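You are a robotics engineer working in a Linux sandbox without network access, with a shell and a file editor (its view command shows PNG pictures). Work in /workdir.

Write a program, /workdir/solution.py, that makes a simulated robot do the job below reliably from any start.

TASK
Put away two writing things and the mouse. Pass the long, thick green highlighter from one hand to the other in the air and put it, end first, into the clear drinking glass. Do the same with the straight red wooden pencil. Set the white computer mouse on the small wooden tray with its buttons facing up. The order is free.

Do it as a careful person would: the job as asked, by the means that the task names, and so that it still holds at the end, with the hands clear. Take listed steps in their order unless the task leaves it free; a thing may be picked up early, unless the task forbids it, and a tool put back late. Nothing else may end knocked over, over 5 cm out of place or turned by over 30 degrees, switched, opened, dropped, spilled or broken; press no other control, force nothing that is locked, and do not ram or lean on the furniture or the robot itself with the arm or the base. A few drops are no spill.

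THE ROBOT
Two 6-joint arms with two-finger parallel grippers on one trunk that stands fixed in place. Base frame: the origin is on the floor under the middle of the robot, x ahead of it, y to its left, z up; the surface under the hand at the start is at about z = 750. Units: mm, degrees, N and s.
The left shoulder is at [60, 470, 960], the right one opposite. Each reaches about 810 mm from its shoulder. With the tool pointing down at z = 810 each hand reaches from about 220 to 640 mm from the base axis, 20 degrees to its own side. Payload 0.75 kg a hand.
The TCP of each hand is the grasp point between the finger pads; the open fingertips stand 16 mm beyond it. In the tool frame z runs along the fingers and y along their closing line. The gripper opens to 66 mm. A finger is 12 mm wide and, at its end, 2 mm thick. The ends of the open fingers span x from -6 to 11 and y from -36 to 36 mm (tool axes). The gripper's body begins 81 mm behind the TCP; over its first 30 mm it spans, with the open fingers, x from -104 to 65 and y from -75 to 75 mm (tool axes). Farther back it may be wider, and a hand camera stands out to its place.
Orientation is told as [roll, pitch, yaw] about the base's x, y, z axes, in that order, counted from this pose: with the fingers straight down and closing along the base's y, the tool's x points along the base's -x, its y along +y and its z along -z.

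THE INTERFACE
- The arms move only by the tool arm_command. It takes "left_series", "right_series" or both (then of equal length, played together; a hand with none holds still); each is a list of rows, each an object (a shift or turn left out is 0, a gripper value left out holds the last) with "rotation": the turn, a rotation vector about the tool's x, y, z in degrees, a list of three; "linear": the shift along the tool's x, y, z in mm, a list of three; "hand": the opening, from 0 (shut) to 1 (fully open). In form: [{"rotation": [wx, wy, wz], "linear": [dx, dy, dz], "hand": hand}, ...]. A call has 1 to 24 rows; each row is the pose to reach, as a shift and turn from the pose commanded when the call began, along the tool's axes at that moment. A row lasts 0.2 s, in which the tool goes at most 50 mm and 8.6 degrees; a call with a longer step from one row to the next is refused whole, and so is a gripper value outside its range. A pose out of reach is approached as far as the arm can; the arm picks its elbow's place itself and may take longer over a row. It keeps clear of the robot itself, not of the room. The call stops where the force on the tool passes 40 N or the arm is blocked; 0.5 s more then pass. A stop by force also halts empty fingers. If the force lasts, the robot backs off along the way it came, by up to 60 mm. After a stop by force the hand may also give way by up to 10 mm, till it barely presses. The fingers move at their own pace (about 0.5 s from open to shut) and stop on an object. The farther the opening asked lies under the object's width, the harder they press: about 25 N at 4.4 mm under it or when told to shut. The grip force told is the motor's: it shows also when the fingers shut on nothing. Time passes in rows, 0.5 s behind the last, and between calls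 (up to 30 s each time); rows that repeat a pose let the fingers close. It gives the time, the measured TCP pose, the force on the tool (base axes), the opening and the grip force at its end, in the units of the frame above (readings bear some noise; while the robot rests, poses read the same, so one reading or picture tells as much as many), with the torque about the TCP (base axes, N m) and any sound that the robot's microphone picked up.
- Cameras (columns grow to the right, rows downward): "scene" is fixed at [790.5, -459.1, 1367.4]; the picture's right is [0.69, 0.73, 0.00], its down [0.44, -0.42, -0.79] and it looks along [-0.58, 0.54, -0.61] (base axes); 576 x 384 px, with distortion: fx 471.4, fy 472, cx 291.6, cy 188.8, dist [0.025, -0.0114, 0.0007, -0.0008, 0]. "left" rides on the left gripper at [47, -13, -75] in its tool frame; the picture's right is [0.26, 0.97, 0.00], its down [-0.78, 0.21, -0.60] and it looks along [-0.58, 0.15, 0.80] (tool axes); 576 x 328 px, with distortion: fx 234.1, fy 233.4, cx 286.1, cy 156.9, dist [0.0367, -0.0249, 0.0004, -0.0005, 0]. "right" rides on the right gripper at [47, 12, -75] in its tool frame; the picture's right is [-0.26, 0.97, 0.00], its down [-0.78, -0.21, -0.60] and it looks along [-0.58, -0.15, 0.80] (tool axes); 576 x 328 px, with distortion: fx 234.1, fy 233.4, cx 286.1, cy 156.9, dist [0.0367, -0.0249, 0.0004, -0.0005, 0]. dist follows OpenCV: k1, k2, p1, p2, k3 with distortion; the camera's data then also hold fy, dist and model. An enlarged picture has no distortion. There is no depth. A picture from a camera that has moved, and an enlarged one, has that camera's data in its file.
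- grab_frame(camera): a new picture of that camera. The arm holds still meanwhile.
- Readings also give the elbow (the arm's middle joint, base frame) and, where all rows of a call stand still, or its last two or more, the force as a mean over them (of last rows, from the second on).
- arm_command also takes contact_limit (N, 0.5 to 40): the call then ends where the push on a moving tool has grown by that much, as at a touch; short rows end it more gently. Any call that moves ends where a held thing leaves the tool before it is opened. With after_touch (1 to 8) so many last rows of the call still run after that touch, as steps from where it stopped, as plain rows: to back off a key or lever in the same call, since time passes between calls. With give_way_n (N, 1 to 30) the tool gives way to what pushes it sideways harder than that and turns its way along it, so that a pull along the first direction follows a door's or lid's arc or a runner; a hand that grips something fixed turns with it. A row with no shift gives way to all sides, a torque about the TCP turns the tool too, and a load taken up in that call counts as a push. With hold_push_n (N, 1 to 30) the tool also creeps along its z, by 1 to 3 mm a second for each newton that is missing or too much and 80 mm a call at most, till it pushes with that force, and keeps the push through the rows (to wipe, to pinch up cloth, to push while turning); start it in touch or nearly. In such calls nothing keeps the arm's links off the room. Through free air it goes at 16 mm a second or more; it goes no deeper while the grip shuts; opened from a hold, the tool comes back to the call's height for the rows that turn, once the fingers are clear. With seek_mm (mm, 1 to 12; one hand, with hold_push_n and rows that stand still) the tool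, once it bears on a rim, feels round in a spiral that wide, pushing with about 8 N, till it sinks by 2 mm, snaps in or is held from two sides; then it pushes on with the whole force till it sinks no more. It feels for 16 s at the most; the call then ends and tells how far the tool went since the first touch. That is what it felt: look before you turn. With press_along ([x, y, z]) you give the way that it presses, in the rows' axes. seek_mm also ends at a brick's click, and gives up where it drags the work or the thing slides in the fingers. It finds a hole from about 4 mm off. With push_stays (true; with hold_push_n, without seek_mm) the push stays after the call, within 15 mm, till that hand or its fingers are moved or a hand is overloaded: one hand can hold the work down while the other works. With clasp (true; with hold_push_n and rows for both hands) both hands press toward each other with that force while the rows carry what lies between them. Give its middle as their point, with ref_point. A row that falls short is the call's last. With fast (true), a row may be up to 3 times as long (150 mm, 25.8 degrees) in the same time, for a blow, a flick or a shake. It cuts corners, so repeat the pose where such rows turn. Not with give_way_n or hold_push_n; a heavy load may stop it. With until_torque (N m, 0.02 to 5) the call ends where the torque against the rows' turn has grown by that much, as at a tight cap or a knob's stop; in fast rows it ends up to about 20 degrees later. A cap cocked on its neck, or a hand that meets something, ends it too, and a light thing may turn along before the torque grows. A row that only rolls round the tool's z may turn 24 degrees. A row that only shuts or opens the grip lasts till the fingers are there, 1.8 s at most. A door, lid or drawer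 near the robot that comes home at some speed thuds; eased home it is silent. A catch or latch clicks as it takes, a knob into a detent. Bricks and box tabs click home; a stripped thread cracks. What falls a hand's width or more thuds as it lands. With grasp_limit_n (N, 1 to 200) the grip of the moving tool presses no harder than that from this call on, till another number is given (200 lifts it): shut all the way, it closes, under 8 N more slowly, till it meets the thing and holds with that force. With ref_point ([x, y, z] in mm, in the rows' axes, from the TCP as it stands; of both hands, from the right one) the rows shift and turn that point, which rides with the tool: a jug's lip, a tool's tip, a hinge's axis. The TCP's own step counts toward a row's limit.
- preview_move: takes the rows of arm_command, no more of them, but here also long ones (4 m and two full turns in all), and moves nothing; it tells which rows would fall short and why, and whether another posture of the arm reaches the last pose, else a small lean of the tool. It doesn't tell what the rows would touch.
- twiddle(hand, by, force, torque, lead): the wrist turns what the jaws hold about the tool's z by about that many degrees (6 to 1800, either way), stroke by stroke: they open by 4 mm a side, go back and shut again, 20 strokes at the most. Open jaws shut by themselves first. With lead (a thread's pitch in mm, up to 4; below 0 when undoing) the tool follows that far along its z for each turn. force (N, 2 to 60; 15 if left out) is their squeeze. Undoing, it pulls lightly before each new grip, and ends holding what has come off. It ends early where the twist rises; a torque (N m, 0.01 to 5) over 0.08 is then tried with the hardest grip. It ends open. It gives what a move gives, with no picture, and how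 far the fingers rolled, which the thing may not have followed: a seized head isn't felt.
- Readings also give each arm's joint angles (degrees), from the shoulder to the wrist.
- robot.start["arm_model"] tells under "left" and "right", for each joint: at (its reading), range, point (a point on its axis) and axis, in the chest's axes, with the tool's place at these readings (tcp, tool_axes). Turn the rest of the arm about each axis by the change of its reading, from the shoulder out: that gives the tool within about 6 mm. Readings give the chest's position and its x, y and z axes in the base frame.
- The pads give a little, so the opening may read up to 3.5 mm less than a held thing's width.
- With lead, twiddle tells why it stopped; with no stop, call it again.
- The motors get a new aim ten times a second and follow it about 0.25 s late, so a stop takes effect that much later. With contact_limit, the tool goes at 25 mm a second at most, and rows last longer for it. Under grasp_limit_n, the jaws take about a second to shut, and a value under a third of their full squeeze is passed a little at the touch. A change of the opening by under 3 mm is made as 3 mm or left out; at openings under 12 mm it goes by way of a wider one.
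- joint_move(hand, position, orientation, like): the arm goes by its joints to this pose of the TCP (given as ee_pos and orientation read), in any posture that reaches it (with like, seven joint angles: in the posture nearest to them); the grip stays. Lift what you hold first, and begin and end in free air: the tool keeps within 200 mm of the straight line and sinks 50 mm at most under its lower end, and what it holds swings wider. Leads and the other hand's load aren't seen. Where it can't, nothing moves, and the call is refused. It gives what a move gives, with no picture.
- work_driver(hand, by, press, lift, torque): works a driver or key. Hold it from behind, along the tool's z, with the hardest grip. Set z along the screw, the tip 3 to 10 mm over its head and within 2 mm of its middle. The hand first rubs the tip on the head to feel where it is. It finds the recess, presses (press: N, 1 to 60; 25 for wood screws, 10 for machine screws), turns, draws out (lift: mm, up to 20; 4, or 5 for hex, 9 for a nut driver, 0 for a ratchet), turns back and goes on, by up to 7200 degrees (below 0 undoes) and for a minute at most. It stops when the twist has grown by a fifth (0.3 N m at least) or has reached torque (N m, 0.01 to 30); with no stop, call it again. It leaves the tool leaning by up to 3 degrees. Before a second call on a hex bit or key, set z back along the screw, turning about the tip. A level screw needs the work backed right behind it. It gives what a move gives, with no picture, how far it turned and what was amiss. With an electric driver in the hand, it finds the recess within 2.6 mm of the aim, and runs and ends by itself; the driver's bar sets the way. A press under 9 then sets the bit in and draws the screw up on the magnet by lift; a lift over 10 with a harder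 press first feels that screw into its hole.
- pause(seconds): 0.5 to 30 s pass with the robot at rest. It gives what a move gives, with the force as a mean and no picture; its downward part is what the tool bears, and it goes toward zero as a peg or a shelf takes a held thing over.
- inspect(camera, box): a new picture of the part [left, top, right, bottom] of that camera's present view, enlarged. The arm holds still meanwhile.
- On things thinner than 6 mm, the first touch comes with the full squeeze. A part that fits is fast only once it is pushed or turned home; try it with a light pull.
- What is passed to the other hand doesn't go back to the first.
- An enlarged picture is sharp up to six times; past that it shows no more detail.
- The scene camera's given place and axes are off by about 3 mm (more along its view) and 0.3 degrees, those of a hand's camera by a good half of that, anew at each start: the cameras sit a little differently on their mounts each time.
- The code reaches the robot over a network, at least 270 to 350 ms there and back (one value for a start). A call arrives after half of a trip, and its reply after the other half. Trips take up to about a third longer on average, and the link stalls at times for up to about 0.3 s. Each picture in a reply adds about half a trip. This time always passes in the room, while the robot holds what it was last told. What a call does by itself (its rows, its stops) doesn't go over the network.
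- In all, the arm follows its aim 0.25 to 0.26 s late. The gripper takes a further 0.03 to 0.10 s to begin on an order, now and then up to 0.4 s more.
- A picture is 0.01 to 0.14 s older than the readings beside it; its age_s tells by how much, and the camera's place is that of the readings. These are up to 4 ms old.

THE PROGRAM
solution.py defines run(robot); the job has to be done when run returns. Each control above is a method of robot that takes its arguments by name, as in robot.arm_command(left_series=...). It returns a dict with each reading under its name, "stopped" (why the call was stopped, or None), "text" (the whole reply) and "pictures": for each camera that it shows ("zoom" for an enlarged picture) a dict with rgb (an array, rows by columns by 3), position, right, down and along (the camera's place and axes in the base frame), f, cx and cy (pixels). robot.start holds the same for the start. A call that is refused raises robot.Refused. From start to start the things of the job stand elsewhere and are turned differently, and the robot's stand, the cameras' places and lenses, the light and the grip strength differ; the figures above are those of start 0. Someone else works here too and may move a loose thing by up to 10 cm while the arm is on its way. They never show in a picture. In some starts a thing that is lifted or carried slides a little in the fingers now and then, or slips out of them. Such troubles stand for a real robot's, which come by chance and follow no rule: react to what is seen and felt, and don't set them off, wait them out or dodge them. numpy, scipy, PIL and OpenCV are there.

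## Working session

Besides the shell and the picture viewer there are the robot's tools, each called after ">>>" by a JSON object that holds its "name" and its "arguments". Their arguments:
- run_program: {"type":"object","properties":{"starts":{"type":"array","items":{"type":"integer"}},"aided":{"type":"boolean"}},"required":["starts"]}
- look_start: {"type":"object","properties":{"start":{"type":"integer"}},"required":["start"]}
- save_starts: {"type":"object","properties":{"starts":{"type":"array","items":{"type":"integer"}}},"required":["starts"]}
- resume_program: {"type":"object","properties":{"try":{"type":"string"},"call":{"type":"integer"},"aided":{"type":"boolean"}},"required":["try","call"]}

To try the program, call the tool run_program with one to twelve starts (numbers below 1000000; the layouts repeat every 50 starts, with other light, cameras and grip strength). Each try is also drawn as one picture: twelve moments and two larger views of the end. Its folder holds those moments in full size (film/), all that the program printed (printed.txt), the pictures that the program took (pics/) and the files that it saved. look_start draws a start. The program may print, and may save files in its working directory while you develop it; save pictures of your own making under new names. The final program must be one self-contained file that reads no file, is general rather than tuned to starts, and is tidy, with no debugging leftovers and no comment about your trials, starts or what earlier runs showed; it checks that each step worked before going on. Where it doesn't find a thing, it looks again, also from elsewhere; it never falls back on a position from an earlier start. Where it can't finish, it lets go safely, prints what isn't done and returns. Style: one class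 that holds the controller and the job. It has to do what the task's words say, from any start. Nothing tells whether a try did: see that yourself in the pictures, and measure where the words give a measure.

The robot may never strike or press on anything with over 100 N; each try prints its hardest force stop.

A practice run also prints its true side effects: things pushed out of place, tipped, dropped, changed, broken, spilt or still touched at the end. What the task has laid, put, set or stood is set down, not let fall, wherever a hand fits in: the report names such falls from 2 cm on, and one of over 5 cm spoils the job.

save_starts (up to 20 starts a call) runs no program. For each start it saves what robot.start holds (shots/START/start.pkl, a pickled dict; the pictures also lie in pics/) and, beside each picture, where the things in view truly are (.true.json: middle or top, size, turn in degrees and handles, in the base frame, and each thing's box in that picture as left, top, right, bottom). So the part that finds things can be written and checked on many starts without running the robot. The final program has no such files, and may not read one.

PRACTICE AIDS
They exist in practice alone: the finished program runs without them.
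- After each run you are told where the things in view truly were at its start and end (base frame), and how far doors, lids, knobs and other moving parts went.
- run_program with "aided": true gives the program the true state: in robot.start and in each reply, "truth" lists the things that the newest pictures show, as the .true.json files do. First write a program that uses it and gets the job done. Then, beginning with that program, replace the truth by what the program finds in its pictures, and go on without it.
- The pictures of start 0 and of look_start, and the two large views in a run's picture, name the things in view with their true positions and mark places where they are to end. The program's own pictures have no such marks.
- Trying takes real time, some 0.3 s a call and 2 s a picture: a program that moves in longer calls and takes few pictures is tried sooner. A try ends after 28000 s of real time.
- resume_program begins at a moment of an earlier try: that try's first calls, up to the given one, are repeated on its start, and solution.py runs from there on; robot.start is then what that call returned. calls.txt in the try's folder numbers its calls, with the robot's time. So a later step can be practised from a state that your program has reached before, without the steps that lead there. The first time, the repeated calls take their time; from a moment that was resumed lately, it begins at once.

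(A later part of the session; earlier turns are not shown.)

```bash
cd /workdir && cat dev/mont.py; cat dev/cand.py; ls runs/027_start224/pics | head -20; cat runs/027_start224/printed.txt | head; ls shots/224; cat shots/224/pics/*scene*true.json | head -60
```

```text
import sys, cv2, numpy as np, os
def mont(ims,out,cols=3,labels=None,size=None):
    W=max(i.shape[1] for i in ims); H=max(i.shape[0] for i in ims)
    if size: W,H=size
    rows=(len(ims)+cols-1)//cols
    M=np.zeros((rows*H,cols*W,3),np.uint8)
    for k,i in enumerate(ims):
        if i.ndim==2: i=cv2.cvtColor(i,cv2.COLOR_GRAY2BGR)
        if size:
            s=min(W/i.shape[1],H/i.shape[0]); i=cv2.resize(i,(int(i.shape[1]*s),int(i.shape[0]*s)),interpolation=cv2.INTER_AREA)
        i=i.copy()
        if labels: cv2.putText(i,str(labels[k]),(4,16),0,0.5,(0,255,255),1)
        M[k//cols*H:k//cols*H+i.shape[0],k%cols*W:k%cols*W+i.shape[1]]=i
    cv2.imwrite(out,M)
if __name__=='__main__':
    fs=sys.argv[3:]
    mont([cv2.imread(f) for f in fs],sys.argv[1],int(sys.argv[2]),[os.path.basename(f) for f in fs])
import sys,glob,json,pickle,os,re,numpy as np
from PIL import Image
from multiprocessing import Pool
exec(''.join(open(f).read() for f in sorted(glob.glob('/workdir/src/[a-g]_*.py'))))
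NAME={'highlighter':'highlighter','pencil':'pencil','drinking glass':'glass','computer mouse':'mouse','wooden tray':'tray'}
def load_pic(f):
    p=json.load(open(f[:-4]+'.json')); p['rgb']=np.array(Image.open(f).convert('RGB')); return p
def truth(start):
    t={}
    for s in range(start%50,1000,50):
        for f in glob.glob(f'/workdir/shots/{s}/pics/*.true.json'):
            for x in json.load(open(f))['things']:
                if x['name'] in NAME: t.setdefault(NAME[x['name']],x)
    return t
def scene_cases():
    c=[(f,int(f.split('/')[-3])) for f in glob.glob('/workdir/shots/*/pics/000_scene.png')]
    seen=set()
    for f in sorted(glob.glob('/workdir/runs/*/pics/003_scene.png')):
        s=int(re.search(r'start(\d+)',f)[1])
        if s not in seen and int(f.split('/')[-3][:3])>=14: seen.add(s); c.append((f,s))
    return sorted(c,key=lambda x:x[1])
def rank(found,t,name):
    yaw=t['yaw']+(90 if name=='mouse' else 0)
    for k,g in enumerate(found):
        d=norm(g[:2,3]-t['centre'][:2]); a=abs((heading(g[:3,0])-yaw+90)%180-90)
        if d<22 and (a<16 or name=='glass'): return k
    return -1
def one(c):
    v=develop(load_pic(c[0])); t=truth(c[1])
    return {n:rank(list(patches(v,v.pose,THINGS[n])),t[n],n) for n in names}
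if __name__=='__main__':
    names=sys.argv[1:] or list(THINGS)
    cs=scene_cases()
    with Pool(os.cpu_count()) as p: r=p.map(one,cs)
    for n in names:
        k=[x[n] for x in r]; print(n,{i:k.count(i) for i in sorted(set(k))},[(c[1],c[0].split('/')[2][0],x[n]) for c,x in zip(cs,r) if x[n]!=0])
000_left.json
000_left.png
000_right.json
000_right.png
000_scene.json
000_scene.png
003_scene.json
003_scene.png
004_zoom.json
004_zoom.png
005_zoom.json
005_zoom.png
006_zoom.json
006_zoom.png
007_zoom.json
007_zoom.png
008_zoom.json
008_zoom.png
009_zoom.json
009_zoom.png
the pencil is nowhere to be seen
the mouse has left the right hand
the mouse is not seen at the tray
done {'mouse'}
pics
start.pkl
{"time_s": 0.0, "things": [{"name": "highlighter", "centre": [378.0, 132.0, 758.0], "size": [122.0, 17.0, 17.0], "yaw": -99.0, "tilt": 0, "foot_top_z": [750.0, 767.0], "box": [253, 296, 302, 357]}, {"name": "drinking glass", "centre": [451.0, -45.0, 796.0], "size": [80.0, 78.0, 92.0], "yaw": 93.0, "tilt": 0, "foot_top_z": [750.0, 842.0], "box": [145, 243, 198, 309]}, {"name": "pencil", "centre": [249.0, 202.0, 754.0], "size": [172.0, 8.0, 8.0], "yaw": -135.0, "tilt": 9, "foot_top_z": [749.0, 758.0], "box": [350, 261, 364, 351]}, {"name": "computer mouse", "centre": [266.0, -76.0, 761.0], "size": [58.0, 112.0, 21.0], "yaw": -171.0, "tilt": 0, "foot_top_z": [750.0, 771.0], "box": [224, 209, 270, 241]}, {"name": "wooden tray", "centre": [263.0, -221.0, 756.0], "size": [120.0, 80.0, 12.0], "yaw": -28.0, "tilt": 0, "foot_top_z": [750.0, 762.0], "box": [169, 166, 231, 207]}, {"name": "main mouse button", "centre": [285.0, -106.0, 761.0], "handles": [[283.0, -107.0, 768.0]], "moves": "slides", "axis": [0.0, 0.0, -1.0], "now": -0.0, "shut_open": [0.0, 1.0], "box": [218, 209, 238, 230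]}, {"name": "scroll wheel", "centre": [271.0, -104.0, 763.0], "moves": "turns", "axis": [-0.99, -0.16, 0.0], "pivot": [271.0, -104.0, 763.0], "now": -0.0, "shut_open": [0.0, 360.0]}, {"name": "menu mouse button", "centre": [258.0, -110.0, 761.0], "handles": [[259.0, -111.0, 768.0]], "moves": "slides", "axis": [0.0, 0.0, -1.0], "now": -0.0, "shut_open": [0.0, 1.0], "box": [223, 205, 246, 215]}, {"name": "sponge", "centre": [540.0, -300.0, 766.0], "corners": [[577.0, -339.0, 753.0], [562.0, -251.0, 753.0], [503.0, -261.0, 753.0], [518.0, -349.0, 767.0]], "top_z": 782.0, "box": [28, 211, 89, 262]}, {"name": "patch lead plug", "centre": [481.0, 207.0, 755.0], "size": [10.0, 10.0, 36.0], "yaw": -11.0, "tilt": 90, "foot_top_z": [750.0, 760.0]}, {"name": "cassette", "centre": [515.0, 100.0, 756.0], "size": [100.0, 64.0, 12.0], "yaw": -87.0, "tilt": 0, "foot_top_z": [750.0, 762.0], "box": [164, 336, 237, 386]}, {"name": "recorder stop key", "centre": [555.0, 226.0, 806.0], "handles": [[555.0, 226.0, 809.0]], "moves": "slides", "axis": [0.0, 0.0, -1.0], "now": -0.0, "shut_open": [0.0, 3.0]}, {"name": "rechargeable battery", "centre": [650.0, -90.0, 757.0], "size": [14.0, 50.0, 15.0], "yaw": -90.0, "tilt": 0, "foot_top_z": [750.0, 764.0], "box": [43, 336, 77, 364]}, {"name": "recorder forward key", "centre": [555.0, 253.0, 806.0], "handles": [[555.0, 253.0, 809.0]], "moves": "slides", "axis": [0.0, 0.0, -1.0], "now": -0.0, "shut_open": [0.0, 3.0]}, {"name": "rechargeable battery", "centre": [650.0, -60.0, 757.0], "size": [14.0, 50.0, 15.0], "yaw": -90.0, "tilt": 0, "foot_top_z": [750.0, 764.0], "box": [52, 348, 86, 377]}, {"name": "recorder rewind key", "centre": [555.0, 280.0, 806.0], "handles": [[555.0, 280.0, 809.0]], "moves": "slides", "axis": [0.0, 0.0, -1.0], "now": -0.0, "shut_open":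 [0.0, 3.0]}]}
```

View /workdir/runs/027_start224/fit_005.jpg

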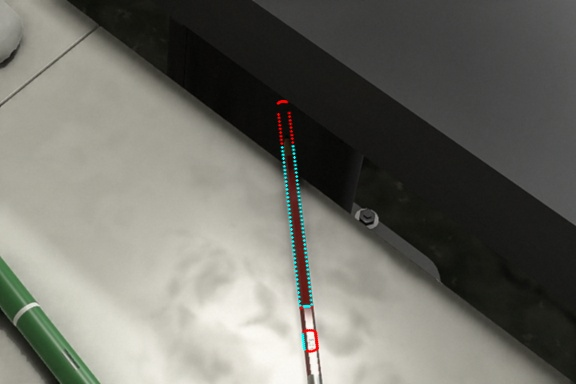

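View /workdir/runs/027_start224/fit_109.jpg

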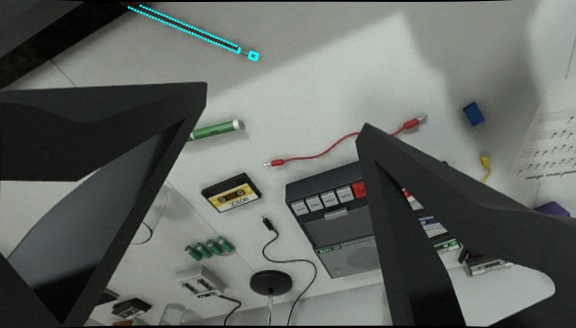

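```bash
cd /workdir && R=runs/027_start224; python3 dev/mont.py dev/a.png 3 $R/fit_014.jpg $R/fit_016.jpg $R/fit_018.jpg $R/fit_021.jpg $R/fit_024.jpg $R/fit_026.jpg $R/fit_006.jpg $R/fit_077.jpg $R/fit_080.jpg; cat dev/snap.py; cat dev/debug_tail.py 2>/dev/null | head -120; cat build.sh
```

```text
"""snap.py RUNDIR : replays a run with its own solution.py; saves the state before each travel as cases/<run>_travel.pkl"""
import sys,glob,json,pickle,copy,os,numpy as np
from PIL import Image
d=os.path.abspath(sys.argv[1]); os.makedirs('/tmp/rp/'+os.path.basename(d),exist_ok=True); os.chdir('/tmp/rp/'+os.path.basename(d))
def load_pic(f):
    p=json.load(open(f[:-4]+'.json')); p['rgb']=np.array(Image.open(f).convert('RGB')); return p
exec(open(d+'/solution.py').read())
class Refused(Exception): pass
class End(BaseException): pass
class Fake:
    def __init__(s,d):
        s.log=pickle.load(open(d+'/log.pkl','rb')); s.start=s.log[0][2]; s.n=0; s.Refused=Refused
        s.files=[f for f in sorted(glob.glob(d+'/pics/*.png')) if '/000_' not in f]; s.k=0
    def __getattr__(s,k):
        def f(**kw):
            s.n+=1
            if s.n>=len(s.log) or s.log[s.n][0]!=k: raise End(f'{s.n} {k}')
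            r=dict(s.log[s.n][2])
            if k in('grab_frame','inspect'):
                s.file=s.files[s.k]; s.k+=1; r['pictures']={'zoom' if k=='inspect' else kw['camera']:load_pic(s.file)}
            return r
        return f
R=Fake(d); cases=[]; _t=DeskTidier.travel
def travel(job,hand,pose,*a):
    c=dict(n=R.n,hand=hand,pose=pose,ok=False,state=copy.deepcopy({k:v for k,v in vars(job).items() if k in('arms','mean','cov','anchors','slots','done','takers')}),
        reading={k:v for k,v in job.reading.items() if 'grip' in k}); cases.append(c)
    r=_t(job,hand,pose,*a); c['ok']=True; return r
DeskTidier.travel=travel
try: run(R)
except End as e: print('diverged',e)
print(d,len(cases),R.n,len(R.log),[c['n'] for c in cases if not c['ok']]); pickle.dump(cases,open('/workdir/cases/'+os.path.basename(d)+'_travel.pkl','wb'))
#!/bin/bash
cd /workdir; cat src/[a-g]_*.py > solution.py; [ "$1" = final ] || cat dev/tail.py >> solution.py; python3 -m py_compile solution.py
```

View /workdir/dev/a.png

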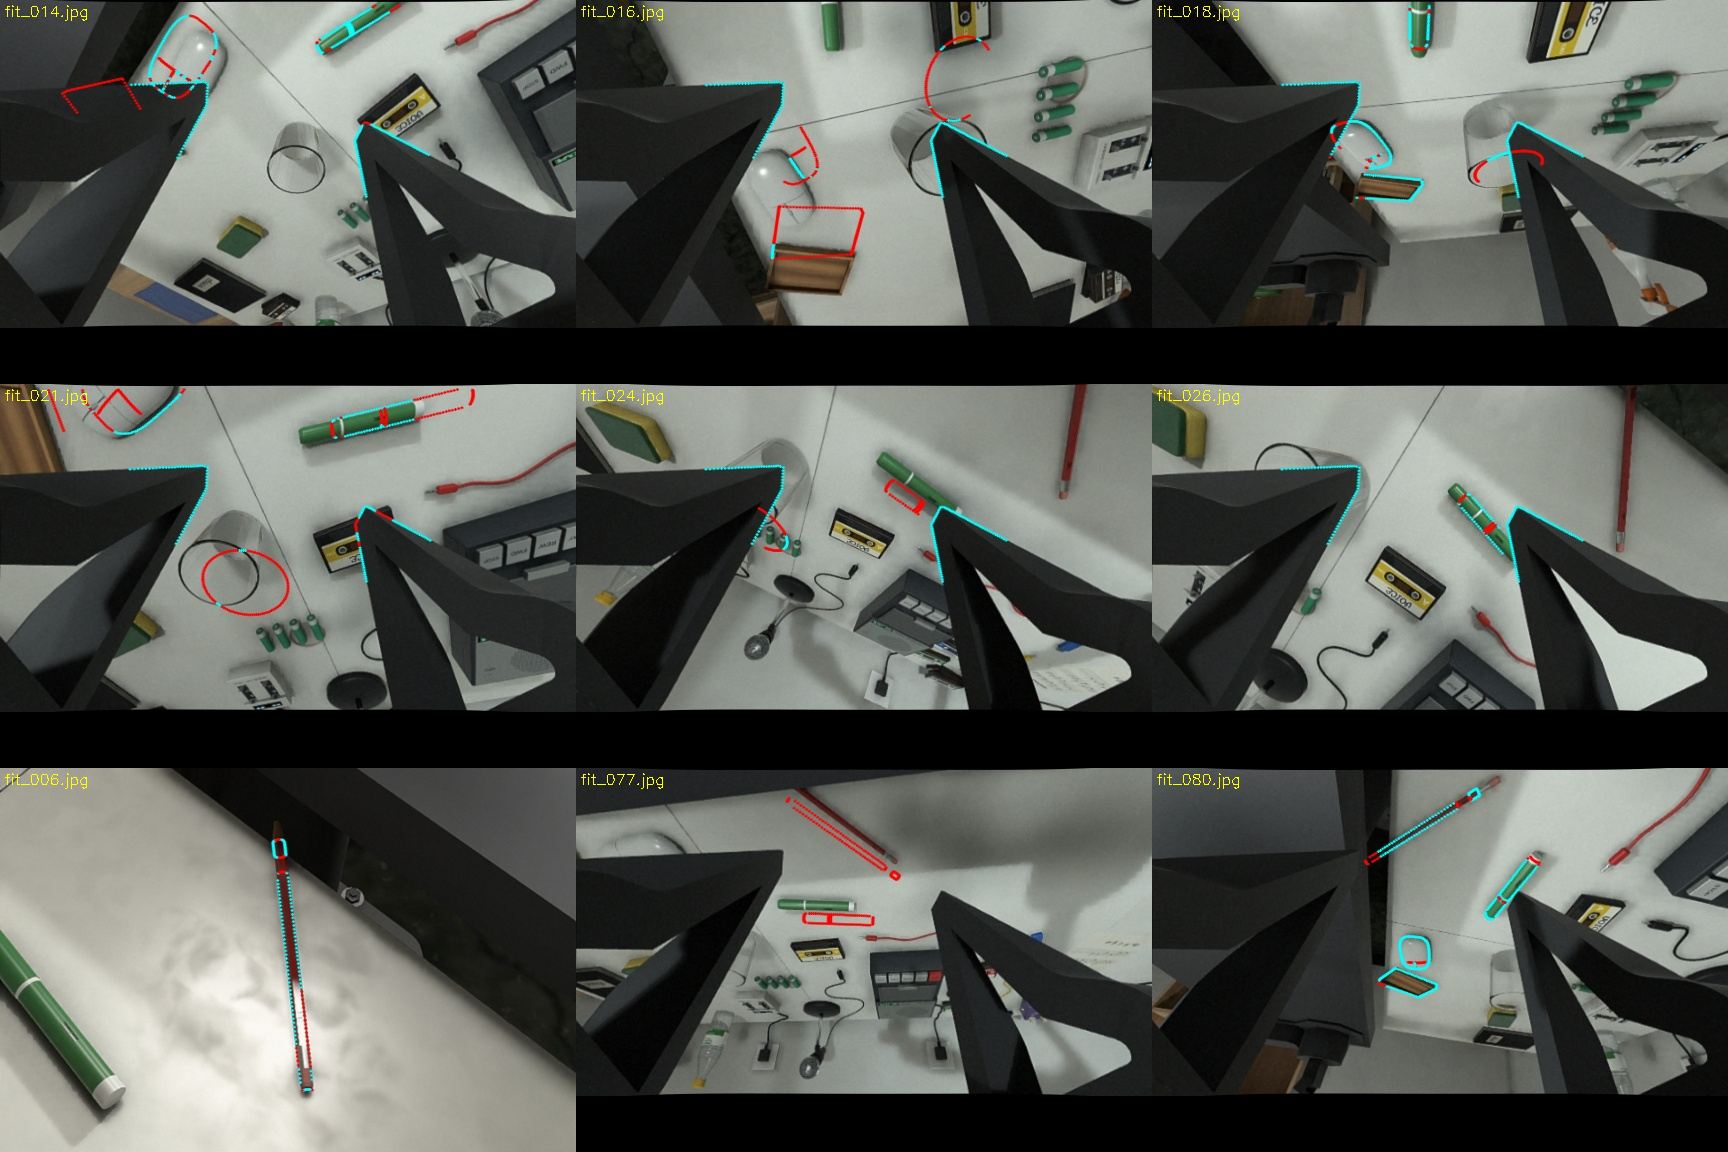

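```bash
cd /workdir && cat dev/tail.py; ls runs | awk -F_ '{print $1}' | uniq -c; nproc; free -g
```

```text
# ======== development only ========
import pickle, time, traceback
np.set_printoptions(suppress=True, precision=1, linewidth=220)
_NAME={'highlighter':'highlighter','pencil':'pencil','drinking glass':'glass','computer mouse':'mouse','wooden tray':'tray'}
class _Tap:
    def __init__(s, r): s.r=r; s.start=r.start; s.Refused=r.Refused; s.n=0; s.log=[('start',{},r.start)]; s.truth={}; s.t=0
    def __getattr__(s, k):
        def f(**kw):
            s.n+=1; rep=getattr(s.r,k)(**kw); s.t=rep.get('time',s.t)
            s.log.append((k,kw,{a:b for a,b in rep.items() if a!='pictures'}))
            for t in rep.get('truth') or []:
                if t['name'] in _NAME: s.truth[_NAME[t['name']]]=t
            if rep.get('stopped'): _say('STOP',rep['stopped'])
            return rep
        return f
_L=open('dbg.txt','w'); _S=Record(tap=None,depth=0)
def _say(*a): print('[%d %.0fs]'%(_S.tap.n,_S.tap.t),*a,file=_L,flush=True)
def _wrap(name, after):
    if not hasattr(DeskTidier,name): return
    f=getattr(DeskTidier,name)
    def g(self,*a,**k):
        t=time.process_time()
        try: r=f(self,*a,**k)
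        except Exception as e: _say('  !!',name,[x for x in a if isinstance(x,str)],e); raise
        after(self,r,time.process_time()-t,*a,**k); return r
    setattr(DeskTidier,name,g)
def _moved(tag):
    def g(s,r,t,hand,pose,*a,**k):
        _say(tag,hand,pose[:3,3],'miss',(s.spot(hand)-pose[:3,3]),between(pose,s.pose(hand))[3:],'q',s.arms[hand].q.round().astype(int),'w',s.width(hand),'F',s.reading[hand+'_ft_force'],'cpu %.1f'%t)
    return g
for _n in ('travel','slide'): _wrap(_n,_moved(_n))
_wrap('send',lambda s,r,t,hand,aims: None)
_wrap('grip',lambda s,r,t,h,w:_say('grip',h,w,'->',s.width(h),s.reading[h+'_grip_force']))
_develop=develop
def develop(p):
    v=_develop(p); v.rgb=p['rgb']; v.first=None
    if p.get('dist') is not None: v.rgb=cv2.undistort(p['rgb'],np.array([[v.focal[0],0,v.centre[0]],[0,v.focal[1],v.centre[1]],[0,0,1]]),np.array(p['dist']))
    return v
def _matched(s,f,t,v,names):
    if v.first is None or (len(names)==1 and f.score>v.first.score):
        v.first=f; im=v.rgb[:,:,::-1].copy()
        for e in f.edges:
            for u,q in zip(e.where,e.quality): cv2.circle(im,(int(u[0]*8),int(u[1]*8)),6,(255,255,0) if q>.3 else (0,0,255),-1,cv2.LINE_AA,3)
        cv2.imwrite('fit_%03d.jpg'%_S.tap.n,im)
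_wrap('match',_matched)
_absorb=DeskTidier.absorb
def absorb(s,v,names):
    names=list(names); rel=lambda n:place(inv(s.pose(v.camera)) if v.camera in HANDS else np.eye(4),s.spot(n))
    b={n:rel(n) for n in names if n not in HANDS}; v.first=None; r=_absorb(s,v,names); f=v.first
    _say('  see',v.camera,'sur %.0f'%f.surprise if f else '',' '.join('%s %.2f%s'%(n[:4],x,'' if n in HANDS else str(rel(n)-b[n]) if n in r else ' REJ') for n,x in sorted(f.support.items())) if f else '')
    for n in r:
        if n in s.anchors and s.holder(n):
            p=s.in_tool(n); t=_S.tap.truth.get(n)
            _say('     held',n[:4],p[:3,3],'ang %.1f'%np.degrees(np.arctan2(p[2,0],p[0,0])),('map-truth',s.spot(n)+s.pose(n)[:3,2]*10.5*(n=='mouse')-t['centre']) if t else '')
    return r
DeskTidier.absorb=absorb
_wrap('adopt',lambda s,r,t,v,n,g,*a,**k:_say('  adopt',n,v.camera,r,'HOME' if k else '',g[0][:3,3],'sup %.2f'%v.first.support.get(n,0),(s.spot(n),s.pose(n)[:3,0].round(2).tolist()) if r else ''))
_wrap('prepare',lambda s,r,t:_say('CAL',[(s.mean[s.slots[h,'joints']],s.mean[s.slots[h,'lens']][:3]) for h in HANDS],{n[:4]:s.spot(n)[:2] for n in s.anchors},'cpu %.0f'%t))
for _n in ('pick','hand_over','insert','set_aside','recover','find','put_mouse','check_home','verify','plan_meeting','plan_grasp'):
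    _wrap(_n,lambda s,r,t,*a,_n=_n,**k:_n=='verify' or _say('DONE',_n,[x for x in a if isinstance(x,str)],'cpu %.0f'%t))
_wrap('attach',lambda s,r,t,n,h,*a:_say('  attach',n,h,s.in_tool(n)[:3,3],s.in_tool(n)[:3,0].round(2).tolist()))
def run(robot):
    _S.tap=_Tap(robot)
    try:
        job=DeskTidier(_S.tap); job.work()
    except Exception:
        _say(traceback.format_exc()); print(traceback.format_exc()[-600:])
    pickle.dump(_S.tap.log,open('log.pkl','wb'))
      1 003
      2 004
      1 005
      1 006
      6 007
      3 008
      1 009
      1 010
      6 011
      1 012
      6 013
      6 014
      1 015
      2 016
      8 017
      6 018
      8 019
      8 020
     10 021
     12 022
      8 026
      8 027
2
               total        used        free      shared  buff/cache   available
Mem:               3           0           3           0           0           3
Swap:              0           0           0
```

```bash
cd /workdir && cat src/e_moving.py
```

```text
    # ------------------------------------------------------------ planning moves

    def posture(self, hand, pose, near=None):
        """The joint readings at which the tool truly has this pose, or None where the arm can't take it well."""
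        arm, offsets = self.arms[hand], self.mean[self.slots[hand, "joints"]]
        pose = pose @ inv(nudge(self.mean[self.slots[hand, "play"]]))
        wrist = place(pose, place(inv(arm.home), arm.points[4])) - arm.shoulder
        if not 170 < norm(wrist) < norm(np.diff(arm.points[[1, 2, 4]], axis=0), axis=1).sum():
            return None
        if near is None:
            seed = np.array([arm.zero[0], 30, 80, 0, 70, 0.0])
            seed[0] += arm.axes[0, 2] * (heading(wrist) - heading(arm.points[4] - arm.shoulder))
            twist = self.chain(hand, seed)[0][:3, :3].T @ pose[:3, :3]
            seed[5] = (arm.axes[5] @ arm.home[:3, 2]) * heading([twist[0, 0] + twist[1, 1], twist[1, 0] - twist[0, 1]])
        q = self.invert(hand, pose, seed if near is None else near + offsets)
        if q is None:
            return None
        q = (q - offsets + 180) % 360 - 180
        within = (q > arm.limits[0] + 4).all() and (q < arm.limits[1] - 4).all()
        return q if within and q[2] > 27 and q[4] > 14 and abs(q[3]) < 130 else None

    @staticmethod
    def strain(q):
        """A cost for a stretched elbow, a straight wrist and joints near their ends."""
        if q is None:
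            return np.inf
        excess = [(50 - q[2]) / 15, (40 - q[4]) / 12, (abs(q[5]) - 130) / 15, (abs(q[3]) - 70) / 25]
        return np.clip(excess, 0, None).sum()

    def obstacles(self, hand, but=(), other_q=None):
        """Points of all that this hand has to keep clear of."""
        things = [self.cloud(name) for name in self.anchors if name not in but and self.holder(name) != hand]
        if other(hand) not in but:
            q = self.arms[other(hand)].q if other_q is None else other_q
            things += [place(pose, body.cloud) for pose, body in self.solids(other(hand), q, self.width(other(hand)))]
        return np.vstack([FIXED_OBSTACLES, *things])

    def clearance(self, hand, q, obstacles, width=None):
        """The gap between the arm with its load and the obstacles, and their height over the table."""
        parts = self.solids(hand, q, self.width(hand) if width is None else width)
        gap = min(outside(body, place(inv(pose), obstacles)).min() for pose, body in parts)
        points = [place(pose, body.corners) for pose, body in parts]
        if self.load(hand):
            points.append(place(parts[2][0] @ self.in_tool(self.load(hand)), THINGS[self.load(hand)].cloud))
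            gap = min(gap, cdist(points[-1], obstacles).min())
        return np.array([gap, np.vstack(points)[:, 2].min() - TABLE])

    def cost(self, hand, pose, obstacles, width=None, least_gap=8):
        """How awkward and how tight a pose is; infinite where it can't be taken."""
        q = self.posture(hand, pose)
        if q is None:
            return np.inf
        gap, height = self.clearance(hand, q, obstacles, width)
        return self.strain(q) + max(0, least_gap + 15 - gap) / 5 if gap > least_gap and height > -4 else np.inf

    @staticmethod
    def cheapest(options, further_cost):
        """Of (cost, option) pairs, the option with the lowest total cost, or None; and that cost."""
        best, lowest = None, np.inf
        for cost, option in sorted(options, key=lambda pair: pair[0]):
            if cost >= lowest:
                break
            total = cost + further_cost(option)
            if total < lowest:
                best, lowest = option, total
        return best, lowest

    def straight(self, hand, start, end, pace):
        """Postures along the tool's straight line, gathering and losing speed gently; None if it can't be kept."""
        first, last = self.chain(hand, start)[0], self.chain(hand, end)[0]
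        steps = 1 + int(max(norm(last[:3, 3] - first[:3, 3]) / pace, norm(end - start) / 6))
        path = []
        for share in (1 - np.cos(np.linspace(0, np.pi, steps + 1)[1:])) / 2:
            blend = start + share * (end - start)
            pose = frame(first[:3, 3] + share * (last[:3, 3] - first[:3, 3]), self.chain(hand, blend)[0][:3, :3])
            q = self.invert(hand, pose, blend)
            if q is None or q[4] < min(12, start[4] - 2) or np.abs(q - blend).max() > 45:
                return None
            if (q != q.clip(*self.arms[hand].limits)).any():
                return None
            path.append(q)
        return path

    def detours(self, hand, start, end):
        """Lists of postures to pass on the way: none, then round by the side, then over the top, ever wider."""
        yield []
        middle = self.chain(hand, (start + end) / 2)[0]
        middle[:3, 3] = (self.chain(hand, start)[0] + self.chain(hand, end)[0])[:3, 3] / 2
        for shift in itertools.product((-50, -100, 50), (0, -60, 60), [0]):
            via = self.invert(hand, frame(shift) @ middle, (start + end) / 2)
            if via is not None and self.load(hand) == "mouse":
                yield [via]
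        for angle in (6, 12, 20, 30):
            start_up, middle_up, end_up = (q + [0, -angle, 0, 0, min(angle, 118 - q[4]), 0]
                                           for q in (start, (start + end) / 2, end))
            yield from ([middle_up], [end_up], [start_up], [start_up, end_up])
        for wide in range(0, 120, 2):
            shifts = map(frame, self.rng.uniform((-wide, -wide, 40), (wide, wide, 160), (2, 3)))
            vias = [self.invert(hand, shift @ self.chain(hand, q)[0], q) for shift, q in zip(shifts, (start, end))]
            yield [via for via in vias if via is not None]

    # ------------------------------------------------------------ moving

    def lag(self, hand, q, drive):
        """How far each joint's aim has to lead it against friction; drive is -1 to 1, the way it is to go."""
        tool, screws, _ = self.chain(hand, q)
        lever = np.degrees(screws[2, 1] + np.cross(screws[3:, 1], place(tool, (0, 0, -120)))[2])
        ahead = np.array([0.2, -0.15, 0.2, 0.3, 0.37, 0.27])
        back = np.array([-0.23, 0.0054 * lever, -1.05, -0.22, -0.37, -0.33])
        return (ahead + back) / 2 + drive * (ahead - back) / 2

    def went_through(self, hand, reply):
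        """Takes in the reply to a move. After a stop, the poses last commanded are only roughly known."""
        self.note(reply)
        if not reply["stopped"] and "out of reach" not in reply["text"]:
            return True
        for each in HANDS if reply["stopped"] else [hand]:
            arm = self.arms[each]
            arm.command, arm.aim, arm.sure = self.read_pose(reply, each), arm.q, False
        return False

    def send(self, hand, aims):
        """Commands the tool through these poses."""
        arm = self.arms[hand]
        poses = [arm.command]
        for aim in aims:
            start, step = poses[-1], between(poses[-1], aim)
            pieces = 1 + int(max(norm(step[:3]) / 45, norm(step[3:]) / 6.8))
            poses += [start @ nudge(step * (k + 1) / pieces) for k in range(pieces)]
        for first in range(1, len(poses), 20):
            steps = [between(arm.command, pose) for pose in poses[first:first + 20]]
            reply = self.robot.arm_command(**{hand + "_series": [
                {"linear": step[:3].tolist(), "rotation": step[3:].tolist()} for step in steps]})
            arm.command = poses[first:first + 20][-1]
            arrived = self.went_through(hand, reply) and norm(reply[hand + "_ee_pos"] - arm.command[:3, 3]) < 60
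            arm.sure &= arrived
            self.check_grips()
            if not arrived:
                raise RuntimeError(f"the {hand} arm fell short of its aim: {reply['stopped'] or 'out of reach'}")

    def steer(self, hand, path, leads):
        """Moves the joints along a path with their aims ahead by these leads. Their slack is first taken up gently."""
        arm = self.arms[hand]
        slack = arm.q + leads[0] - arm.aim
        aims = [arm.aim + share * slack for share in (0.55, 0.82, 0.95) if np.abs(slack).max() > 0.5]
        aims += list(np.add(path, leads))
        arm.aim = aims[-1]
        self.send(hand, [self.chain(hand, q)[0] for q in aims + aims[-1:]])

    def follow(self, hand, path):
        """Moves the joints along a path, making up for their friction."""
        arm, leads = self.arms[hand], []
        for index, q in enumerate(path):
            change = path[min(index + 1, len(path) - 1)] - (path[index - 1] if index else arm.q)
            arm.drive = np.where(np.abs(change) > 0.1, np.sign(change), arm.drive)
            leads.append(self.lag(hand, q, arm.drive))
        self.steer(hand, path, leads)

    def settle(self, hand, pose, tolerance):
        """Corrects what friction has left over. A joint that turns back stays short at first, so as not to hunt."""
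        arm, trim = self.arms[hand], np.zeros(6)
        for _ in range(6):
            goal, miss = self.posture(hand, pose, arm.q), between(self.pose(hand), pose)
            if goal is None or (norm(miss[:3]) < tolerance and norm(miss[3:]) < 0.8 * tolerance):
                return
            error = goal - arm.q
            drive = np.where(np.abs(error) > [0.05, 0.07, 0.08, 0.12, 0.12, 0.25], np.sign(error), 0)
            short = drive * [0.03, 0.2, 0.3, 0.05, 0.18, 0.05]
            trim = np.where(drive == arm.drive, trim + error.clip(-0.6, 0.6), -short) * np.abs(drive)
            arm.drive = drive
            self.steer(hand, [goal], [self.lag(hand, goal, drive) + trim])

    def relax(self, hand):
        """Lets the arm rest where it is, so that it no longer presses on what it touches."""
        self.arms[hand].drive = np.zeros(6)
        self.follow(hand, [self.arms[hand].q])

    def slide(self, hand, pose, tolerance=None, pace=8):
        """A short, slow, straight move near things."""
        arm = self.arms[hand]
        goal = self.posture(hand, pose, arm.q)
        path = None if goal is None or np.abs(goal - arm.q).max() > 60 else self.straight(hand, arm.q, goal, pace)
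        if path is None:
            raise RuntimeError(f"the {hand} hand can't get there in a straight line")
        self.follow(hand, path)
        if tolerance:
            self.settle(hand, pose, tolerance)

    def jump(self, hand, q):
        """A move by the joints in free air, after which the commanded pose is known."""
        arm = self.arms[hand]
        aim = q + self.lag(hand, q, 0)
        pose = self.chain(hand, aim)[0]
        angles = Rotation.from_matrix(pose[:3, :3] @ DOWN).as_euler("xyz", degrees=True)
        reply = self.robot.joint_move(hand=hand, position=pose[:3, 3].tolist(), orientation=angles.tolist(),
                                      like=np.insert(q, 2, 0).tolist())
        arm.command, arm.aim, arm.sure, arm.drive = pose, aim, True, np.zeros(6)
        self.went_through(hand, reply)

    def travel(self, hand, pose, but=()):
        """Goes to a pose by a way that keeps clear of the things, the table and the other arm."""
        arm, goal = self.arms[hand], self.posture(hand, pose)
        if goal is None:
            raise RuntimeError(f"the {hand} hand can't reach the place")
        if not arm.sure:
            self.jump(hand, arm.q)
        obstacles = self.obstacles(hand, but)
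        ends = [(self.chain(hand, q)[0][:3, 3], self.clearance(hand, q, obstacles)) for q in (arm.q, goal)]

        def clear(q):
            """Only near an end of the way that is tight itself may the way be tight."""
            spot = self.chain(hand, q)[0][:3, 3]
            needed = np.min([(20, 60), *(room + (norm(spot - end) / 15, 0) for end, room in ends)], 0) - 3
            return (self.clearance(hand, q, obstacles) > needed).all()

        for vias in self.detours(hand, arm.q, goal):
            stops = [arm.q, *vias, goal]
            legs = [self.straight(hand, a, b, 18 if self.load(hand) else 26) for a, b in zip(stops, stops[1:])]
            if all(legs) and all(map(clear, sum(legs, []))):
                return self.follow(hand, sum(legs, []))
        raise RuntimeError(f"the {hand} hand has no clear way")

    def grip(self, hand, width):
        """Opens or shuts the fingers, once more if a stop has halted them."""
        rows = [{"hand": float(np.clip(width / FULL_OPENING, 0, 1))}] * 3
        if not any(self.went_through(hand, self.robot.arm_command(**{hand + "_series": rows})) for _ in range(2)):
            raise RuntimeError(f"the {hand} fingers were stopped")

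    def open_wide(self, hand):
        if self.width(hand) < FULL_OPENING - 1.5:
            self.grip(hand, FULL_OPENING)

    def check_grips(self):
        """Raises if a thing has slipped out. It is then first looked for on the table under its last place."""
        for hand in HANDS:
            name = self.load(hand)
            if name and self.width(hand) < 0.35 * THINGS[name].girth:
                self.lay(name, *self.resting(name, self.pose(name)))
                raise RuntimeError(f"the {name} has left the {hand} hand")

    def parking(self, hand):
        return frame(self.arms[hand].shoulder + [240, 0, 120], DOWN)

    def park(self, hand):
        if norm(self.spot(hand) - self.parking(hand)[:3, 3]) > 40:
            self.travel(hand, self.parking(hand))

    def make_room(self, hand, spot):
        """Takes a hand out of the way of a place. With a load it stays over the table, and as low as it is."""
        if not self.load(hand):
            return self.park(hand)
        pose, obstacles = self.pose(hand), self.obstacles(hand)
        places = [np.array([self.inland + x, y, pose[2, 3]]) for x in (-50, 10) for y in range(-300, 301, 50)]
        options = [(max(0, 220 - norm((each - spot)[:2])) / 20 + norm(each - pose[:3, 3]) / 300,
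                    frame(each, pose[:3, :3])) for each in places]
        aside, _ = self.cheapest(options, lambda aside: self.cost(hand, aside, obstacles))
        if aside is not None:
            self.travel(hand, aside)

    def withdraw(self, hand, height):
        """Raises the hand straight up, as far of this height as the arm can."""
        arm = self.arms[hand]
        self.follow(hand, self.straight(hand, arm.q, self.lifted(hand, height), 10) or [arm.q])

    def lifted(self, hand, height):
        arm = self.arms[hand]
        q = self.posture(hand, raised(self.pose(hand), height), arm.q)
        return arm.q + np.array([0, -1, 0, 0, 1, 0]) * height / 9 if q is None else q
```

```bash
cd /workdir && cat src/g_job.py
```

```text
    def verify(self, names, cameras):
        """Measures the named things anew, allowing for a nudge or a slide. Raises if one of them isn't seen."""
        missing = list(names)
        for leeway in (1, 3):
            for name in missing:
                self.loosen(name, leeway * np.array(SLID if self.holder(name) else NUDGED))
            seen = self.confirm(names, cameras)
            missing = [name for name in missing if name not in seen]
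            if not missing:
                return
            self.note(self.robot.pause(seconds=0.5))
            self.check_grips()
        raise RuntimeError(f"the {missing[0]} is not where it was expected")

    # ------------------------------------------------------------ picking up and setting down

    @staticmethod
    def grasps(name):
        """Tool poses in the frame of a lying thing, each with a cost for its tilt and its place."""
        thing = THINGS[name]
        rolls = (0, -5, 5, -11, 11) if name in PENS else (0,)
        corners = block((-6, 6), (-thing.opening / 2 - 2, thing.opening / 2 + 2), [0])
        for (rank, (back, up)), flip, pitch, roll in itertools.product(
                enumerate(thing.grips), (0, 180), (0, -10, 10, -21, 21, -32, 32), rolls):
            axes = turn(0, 0, flip) @ turn(roll, 0, 0) @ turn(0, pitch, 0) @ DOWN
            x = back if flip and name in PENS else -back
            tips = np.array([x, 0, 0]) + axes[:, 2] * ((corners @ axes[2]).max() + up - thing.lift) / axes[2, 2]
            yield 3 * rank + abs(pitch) / 16 + abs(roll) / 4, frame(tips - axes @ (PAD[0], 0, FINGERTIP), axes)

    def on_tray(self, name):
        return "tray" in self.anchors and (np.abs(between(self.pose("tray"), self.pose(name))[:2]) < TRAY_HALF).all()

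    def plan_grasp(self, name, hands, onward_cost):
        """The best hand and grasp for a lying thing, counting what is to be done with it afterwards."""
        touchable = [name, "tray"] if self.on_tray(name) else [name]
        obstacles = {hand: self.obstacles(hand, [*touchable, other(hand)]) for hand in hands}

        def cost(option):
            hand, grasp = option
            total = sum(self.cost(hand, raised(self.pose(name) @ grasp, height), obstacles[hand],
                                  THINGS[name].opening, least_gap=3) for height in (0, HOVER)) / 2
            return total + onward_cost(hand, inv(grasp)) if total < np.inf else total

        best, _ = self.cheapest([(tilt, (hand, grasp)) for hand in hands for tilt, grasp in self.grasps(name)], cost)
        if best is None:
            raise RuntimeError(f"the {name} can't be grasped where it lies")
        return best

    def take(self, name, hand):
        """Shuts the fingers on the thing, which lines it up between them, and checks that they hold it."""
        self.relax(hand)
        self.grip(hand, 0)
        if not -5.5 < self.width(hand) - THINGS[name].girth < 3 or self.reading[hand + "_grip_force"] < 8:
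            raise RuntimeError(f"the {hand} hand missed the {name}")
        in_tool = inv(self.pose(hand)) @ self.pose(name)
        along, across = in_tool[:3, 0] * (1, 0, 1), np.array([0, np.copysign(1, in_tool[1, 1]), 0])
        along /= norm(along)
        self.attach(name, hand, frame(in_tool[:3, 3] * (1, 0, 1), np.c_[along, across, np.cross(along, across)]),
                    PAD, GRIPPED)

    def pick(self, name, hand, grasp):
        self.park(other(hand))
        hover = raised(self.pose(name) @ grasp, HOVER)
        if self.cost(hand, hover, self.obstacles(hand), FULL_OPENING, least_gap=12) < np.inf:
            self.open_wide(hand)
        else:
            self.grip(hand, THINGS[name].opening)
        self.travel(hand, hover)
        self.verify([name], [hand])
        self.grip(hand, THINGS[name].opening)
        for height, tolerance in ((22, 1.5), (5, 1.2)):
            self.slide(hand, raised(self.pose(name) @ grasp, height), tolerance)
            self.verify([name], [hand])
        self.slide(hand, raised(self.pose(name) @ grasp, -TOUCH))
        self.take(name, hand)
        self.withdraw(hand, CARRY)
        self.verify([name], [hand])

    def release(self, name, spread):
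        """Opens the fingers a little; the thing stays about where it is."""
        hand, pose = self.holder(name), self.pose(name)
        self.lay(name, pose, spread)
        self.grip(hand, THINGS[name].loose)

    @staticmethod
    def landing(in_tool, rest):
        """The tool's pose that sets a thing down at this pose, or as near it as the fingertips allow."""
        tool = rest @ inv(in_tool)
        return raised(tool, max(0, TABLE - place(tool, FINGER)[:, 2].min()))

    def rest_cost(self, hand, in_tool, rest, obstacles):
        return sum(self.cost(hand, raised(self.landing(in_tool, rest), up), obstacles) for up in (0, CARRY)) / 2

    def set_aside(self, name):
        """Sets a held thing down on a free part of the table that both hands reach."""
        hand, in_tool, thing = self.holder(name), self.in_tool(name), THINGS[name]
        self.park(other(hand))
        obstacles = self.obstacles(hand)
        leans = [(0, 0), (0, 180), (12, 180), (24, 180)] if name in PENS else [(0, 0)]
        end = self.far_end(name) if name in PENS else np.eye(4)
        options = []
        for x, y, yaw, (pitch, roll) in itertools.product(
                self.inland + np.array([-75, -40, -5, 30]), range(-300, 301, 30), range(0, 360, 30), leans):
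            rest = frame(axes=turn(0, 0, yaw) @ turn(0, pitch, 0) @ turn(roll, 0, 0)) @ inv(end)
            rest[:3, 3] = x, y, TABLE + thing.lift + rest[2, 3]
            far = max(norm(rest[:2, 3] - arm.shoulder[:2]) for arm in self.arms.values())
            options.append((max(0, far - 560) / 15 + pitch / 4 + norm(rest[:3, 3] - self.spot(name)) / 200, rest))
        rest, _ = self.cheapest(options, lambda rest: self.rest_cost(hand, in_tool, rest, obstacles))
        if rest is None:
            raise RuntimeError(f"there is no free place for the {name}")
        self.travel(hand, raised(self.landing(in_tool, rest), CARRY))
        self.slide(hand, raised(self.landing(in_tool, rest), -1), pace=5)
        self.relax(hand)
        self.release(name, LYING)
        self.withdraw(hand, 70)
        self.lay(name, lying(name, rest))

    # ------------------------------------------------------------ the mouse

    def seats(self):
        return [self.pose("tray") @ frame((0, 0, TRAY_SEAT), turn(0, 0, flip)) for flip in (0, 180)]

    def seat_costs(self, hand, in_tool):
        obstacles = self.obstacles(hand, ["mouse", "tray", other(hand)])
        return [self.rest_cost(hand, in_tool, seat, obstacles) for seat in self.seats()]

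    def mouse_cost(self, hand, in_tool):
        return min(*self.seat_costs(hand, in_tool), RELAY_COST)

    def put_mouse(self):
        """Sets the mouse on the tray; or on the table between the hands, where the same hand can't reach both."""
        self.find("tray")
        if not self.holder("mouse"):
            self.find("mouse")
            self.pick("mouse", *self.plan_grasp("mouse", HANDS, self.mouse_cost))
        hand = self.holder("mouse")
        costs = self.seat_costs(hand, self.in_tool("mouse"))
        if min(costs) == np.inf:
            return self.set_aside("mouse")
        aim = lambda height: raised(self.landing(self.in_tool("mouse"), self.seats()[np.argmin(costs)]), height)
        self.travel(hand, aim(CARRY - TRAY_SEAT))
        self.verify(["mouse", "tray"], [hand, "scene"])
        self.slide(hand, aim(10), 1.5)
        self.verify(["mouse", "tray"], [hand, "scene"])
        self.slide(hand, aim(0), pace=4)
        self.release("mouse", SEATED)
        self.withdraw(hand, 70)
        self.check_home("mouse", hand)

    # ------------------------------------------------------------ the pens

    def far_end(self, name, in_tool=None):
        """A frame at the end of a held pen that is far from the fingers, in the pen's own; x leads out of the pen."""
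        in_tool = self.in_tool(name) if in_tool is None else in_tool
        out = np.sign(in_tool[:3, 0] @ (in_tool[:3, 3] - PAD)) * np.array([1, 0, 0])
        up = np.cross(out, in_tool[1, :3])
        up /= norm(up)
        return frame(out * THINGS[name].length / 2, np.c_[out, np.cross(up, out), up])

    def plan_meeting(self, name):
        """Where the giving hand holds the pen out, and the taking hand's pose in the pen's frame."""
        giver, end, in_tool = self.holder(name), self.far_end(name), self.in_tool(name)
        taker, side = other(giver), np.sign(self.arms[giver].shoulder[1])
        around = self.obstacles(giver, [taker])
        below = np.vstack([self.cloud(each)[:, :2] for each in self.anchors if each not in PENS])
        options = []
        for x, y, height, yaw, roll, twist in itertools.product(
                (-90, -50, -10, 30), (-90, -40, 10, 60, 110), (125, 165, 210),
                (-90, -70, -110, -50, -130), (-45, -20, 0, 20, 45), (-90, 90)):
            axes = turn(0, 0, yaw * side) @ turn(roll, 0, 0)
            pen = frame((self.inland + x, y * side, TABLE + height), axes) @ inv(end)
            clasp = end @ frame((-THINGS[name].stub, 0, 0), turn(twist, 0, 0) @ turn(0, -135, 0)) @ frame(-PAD)
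            if (pen @ clasp)[2, 2] < 0.1:
                free = cdist(place(pen, THINGS[name].cloud[::9])[:, :2], below).min()
                risk = abs(x + 10) / 60 + abs(y + 40) / 100 + height / 60 + max(0, 45 - free) / 15
                options.append((risk, (pen, clasp)))

        def cost(option):
            pen, clasp = option
            q = self.posture(giver, pen @ inv(in_tool))
            if q is None or self.posture(taker, pen @ clasp) is None:
                return np.inf
            obstacles = self.obstacles(taker, [name], q)
            return (self.cost(giver, pen @ inv(in_tool), around, least_gap=15)
                    + max(self.cost(taker, pen @ clasp @ frame((0, 0, -back)), obstacles, FULL_OPENING, least_gap=10)
                          for back in (0, BACK_OFF)))

        return self.cheapest(options, cost)[0]

    def hand_over(self, name):
        giver = self.holder(name)
        taker = other(giver)
        self.park(taker)
        plan = self.plan_meeting(name)
        if plan is None:
            self.set_aside(name)
            raise RuntimeError(f"the {name} can't be passed the way it is held")
        meeting, clasp = plan
        aim = lambda back: self.pose(name) @ clasp @ frame((0, 0, -back))
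        self.open_wide(taker)
        self.travel(giver, meeting @ inv(self.in_tool(name)))
        self.verify([name], [giver, "scene"])
        self.travel(taker, aim(BACK_OFF))
        for back in (22, 0, 0):
            self.verify([name], [taker, giver])
            self.slide(taker, aim(back), 1.5)
        self.take(name, taker)
        self.takers[name] = taker
        self.grip(giver, 45)
        self.slide(giver, self.pose(giver) @ frame((0, 0, -BACK_OFF)))
        self.verify([name], [giver, taker])
        self.park(giver)

    def ways_in(self, name):
        """Frames for a pen's lower end, from the foot of the glass, with costs for little room and little lean."""
        radius, glass = THINGS[name].girth / 2, self.spot("glass")
        others = [self.cloud(pen) - glass for pen in PENS if pen in self.done and pen in self.anchors]
        for azimuth, aside, half in itertools.product(range(0, 360, 30), (0, -14, 14, -19, 19), (14, 7)):
            lean = np.degrees(np.arctan2(2 * half, GLASS_TOP - GLASS_FLOOR))
            way = frame(axes=turn(0, 0, azimuth)) @ frame((-half, aside, GLASS_FLOOR + 2), turn(0, 90 + lean, 0))
            shaft = place(way, block(np.linspace(-THINGS[name].length, 0, 40), [0], [0]))
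            walls = min(FLOOR_BORE + 3, TOP_BORE - 2) - np.hypot(half, aside)
            gap = min([walls] + [cdist(shaft, cloud).min() for cloud in others]) - radius
            if gap > 0:
                for spin in range(0, 360, 30):
                    yield max(0, 11 - gap) / 2 + (20 - lean) / 8, way @ frame(axes=turn(spin, 0, 0))

    def plan_insertion(self, name, hand, in_tool):
        """The best frame for the pen's lower end, from the foot of the glass, or None; and its cost."""
        obstacles = self.obstacles(hand, [name, other(hand)])
        glass, from_end = frame(self.spot("glass")), inv(in_tool @ self.far_end(name, in_tool))

        def cost(way):
            over, inside = (glass @ way @ frame((-back, 0, 0)) @ from_end for back in (OVER_RIM, 0))
            if self.posture(hand, inside @ frame((0, 0, -BACK_OFF))) is None:
                return np.inf
            return sum(self.cost(hand, pose, obstacles, THINGS[name].loose, least_gap=2) for pose in (over, inside)) / 2

        return self.cheapest(self.ways_in(name), cost)

    def insert(self, name):
        hand, end = self.holder(name), self.far_end(name)
        way, _ = self.plan_insertion(name, hand, self.in_tool(name))
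        if way is None:
            self.set_aside(name)
            raise RuntimeError(f"the {name} can't be put into the glass the way it is held")
        aim = lambda back: frame(self.spot("glass")) @ way @ frame((-back, 0, 0)) @ inv(self.in_tool(name) @ end)
        self.park(other(hand))
        self.travel(hand, aim(OVER_RIM))
        points = [place(aim(back) @ self.in_tool(name), THINGS[name].cloud) for back in (0, OVER_RIM)]
        points.append(place(self.pose("glass"), GLASS_RIM))
        self.watch(other(hand), self.spot("glass") + (0, 0, 65), name, np.vstack(points))
        for back, tolerance in ((OVER_RIM - 20, 2.5), (12, 2.5), (0, None)):
            self.verify([name, "glass"], [other(hand), "scene"])
            self.slide(hand, aim(back), tolerance)
        self.release(name, LEANING)
        self.slide(hand, self.pose(hand) @ frame((0, 0, -BACK_OFF)))
        self.check_home(name, other(hand))

    def pen_cost(self, name, hand, in_tool):
        """How hard it will be to get a pen into the glass after this hand has picked it up like this."""
        if name not in self.takers:
            return max(0, norm(self.arms[other(hand)].shoulder - self.spot("glass")) - 650) / 8
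        if norm((in_tool @ self.far_end(name, in_tool))[:3, 3] - PAD) < GLASS_TOP + 5:
            return RELAY_COST
        return min(self.plan_insertion(name, hand, in_tool)[1], RELAY_COST)

    def put_pen(self, name):
        """Picks a pen up, passes it to the other hand unless that has had it already, and puts it into the glass."""
        self.find("glass")
        if not self.holder(name):
            self.find(name)
            hands = [self.takers[name]] if name in self.takers else HANDS
            self.pick(name, *self.plan_grasp(name, hands, partial(self.pen_cost, name)))
        if name not in self.takers:
            self.hand_over(name)
        self.insert(name)

    # ------------------------------------------------------------ checking and recovering

    def home_poses(self, name):
        """The poses in which a thing may rest where it is to end."""
        if name == "mouse":
            return self.seats()
        radius = THINGS[name].girth / 2
        lean = np.degrees(np.arctan2(FLOOR_BORE + TOP_BORE - 2 * radius - 4, GLASS_TOP - GLASS_FLOOR))
        foot = frame((radius + 2 - FLOOR_BORE, 0, GLASS_FLOOR + radius / 2), turn(0, lean - 90, 0))
        middle = foot @ frame((THINGS[name].length / 2, 0, 0))
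        return [frame(self.spot("glass"), turn(0, 0, azimuth)) @ middle @ frame(axes=turn(0, 0, flip))
                for azimuth in range(0, 360, 30) for flip in (0, 180)]

    def is_home(self, name):
        pose = inv(self.pose(HOMES[name])) @ self.pose(name)
        if name == "mouse":
            return norm(pose[:2, 3]) < 7.5 and abs(pose[0, 0]) > 0.985 and pose[2, 2] > 0.98
        rise = np.sign(pose[2, 0]) * pose[:3, 0] * THINGS[name].length / 2
        low, high = pose[:3, 3] - rise, pose[:3, 3] + rise
        if not low[2] < 35 < GLASS_TOP < high[2]:
            return False
        mouth = low + (high - low) * (GLASS_TOP - low[2]) / (high[2] - low[2])
        return max(norm(low[:2]), norm(mouth[:2])) < TOP_BORE + 4

    def seen_home(self, name, view):
        self.anchors.pop(name, None)
        self.loosen(HOMES[name], NUDGED)
        self.absorb(view, self.anchors)
        spread = SEATED if name == "mouse" else LEANING
        return self.adopt(view, name, self.home_poses(name), spread, least_sight=0.4) and self.is_home(name)

    def check_home(self, name, camera):
        """Counts a thing as done only if a picture shows it resting in its place. Looks from several sides."""
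        home = HOMES[name]
        self.done.discard(name)

        def views():
            yield self.view_of(camera, home)
            for each in HANDS:
                self.park(each)
            yield self.view_of("scene", home)
            nearest = min(HANDS, key=lambda each: norm(self.arms[each].shoulder - self.spot(home)))
            for aside in (0, 35, -35):
                yield self.survey(nearest, self.spot(home) + (0, 0, 40), aside, 60)

        if not any(self.seen_home(name, view) for view in views()):
            self.anchors.pop(name, None)
            raise RuntimeError(f"the {name} is not seen at the {home}")
        self.done.add(name)

    def back_away(self, hand):
        """Takes a hand without a load away from the things; it first lets go of whatever it has shut on."""
        if self.reading[hand + "_grip_force"] > 3:
            self.grip(hand, self.width(hand) + 12)
        if norm(self.spot(hand) - self.parking(hand)[:3, 3]) > 40:
            if not self.attempt(self.slide, hand, self.pose(hand) @ frame((0, 0, -BACK_OFF))):
                self.withdraw(hand, BACK_OFF)

    def recover(self, name):
        """Clears the free hands away. A thing that was lost near its place may have come to rest in it."""
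        free = [hand for hand in HANDS if not self.load(hand)]
        for step, hand in itertools.product((self.back_away, self.park), free):
            self.attempt(step, hand)
        if {name, HOMES[name]} <= set(self.anchors) and len(free) == 2 and (name == "mouse" or name in self.takers):
            if norm((self.spot(name) - self.spot(HOMES[name]))[:2]) < (90 if name in PENS else 40):
                self.attempt(self.check_home, name, "scene")

    def attempt(self, step, *arguments):
        """Runs a step, and tells whether it went through."""
        try:
            step(*arguments)
            return True
        except (RuntimeError, self.robot.Refused) as trouble:
            print(trouble)
            return False

    def put_away(self, name):
        """Tries till the thing is in its place. If it won't go there, it is set down on the table."""
        for _ in range(ATTEMPTS):
            if name in self.done:
                return
            if not (self.attempt(self.put_mouse) if name == "mouse" else self.attempt(self.put_pen, name)):
                self.recover(name)
        for _ in range(ATTEMPTS):
            if self.holder(name) and not self.attempt(self.set_aside, name):
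                self.recover(name)

    def work(self):
        """Puts the things away, looks them over, and makes up for what is amiss."""
        self.attempt(self.prepare)
        for _ in range(2):
            for name in HOMES:
                if not any(map(self.load, HANDS)):
                    self.put_away(name)
            for hand in HANDS:
                self.attempt(self.park, hand)
            for name in sorted(self.done):
                self.attempt(self.check_home, name, "scene")
            if len(self.done) == len(HOMES):
                return print("All three things are put away.")
        print("Not done: " + ", ".join(name for name in HOMES if name not in self.done))


def run(robot):
    DeskTidier(robot).work()
```

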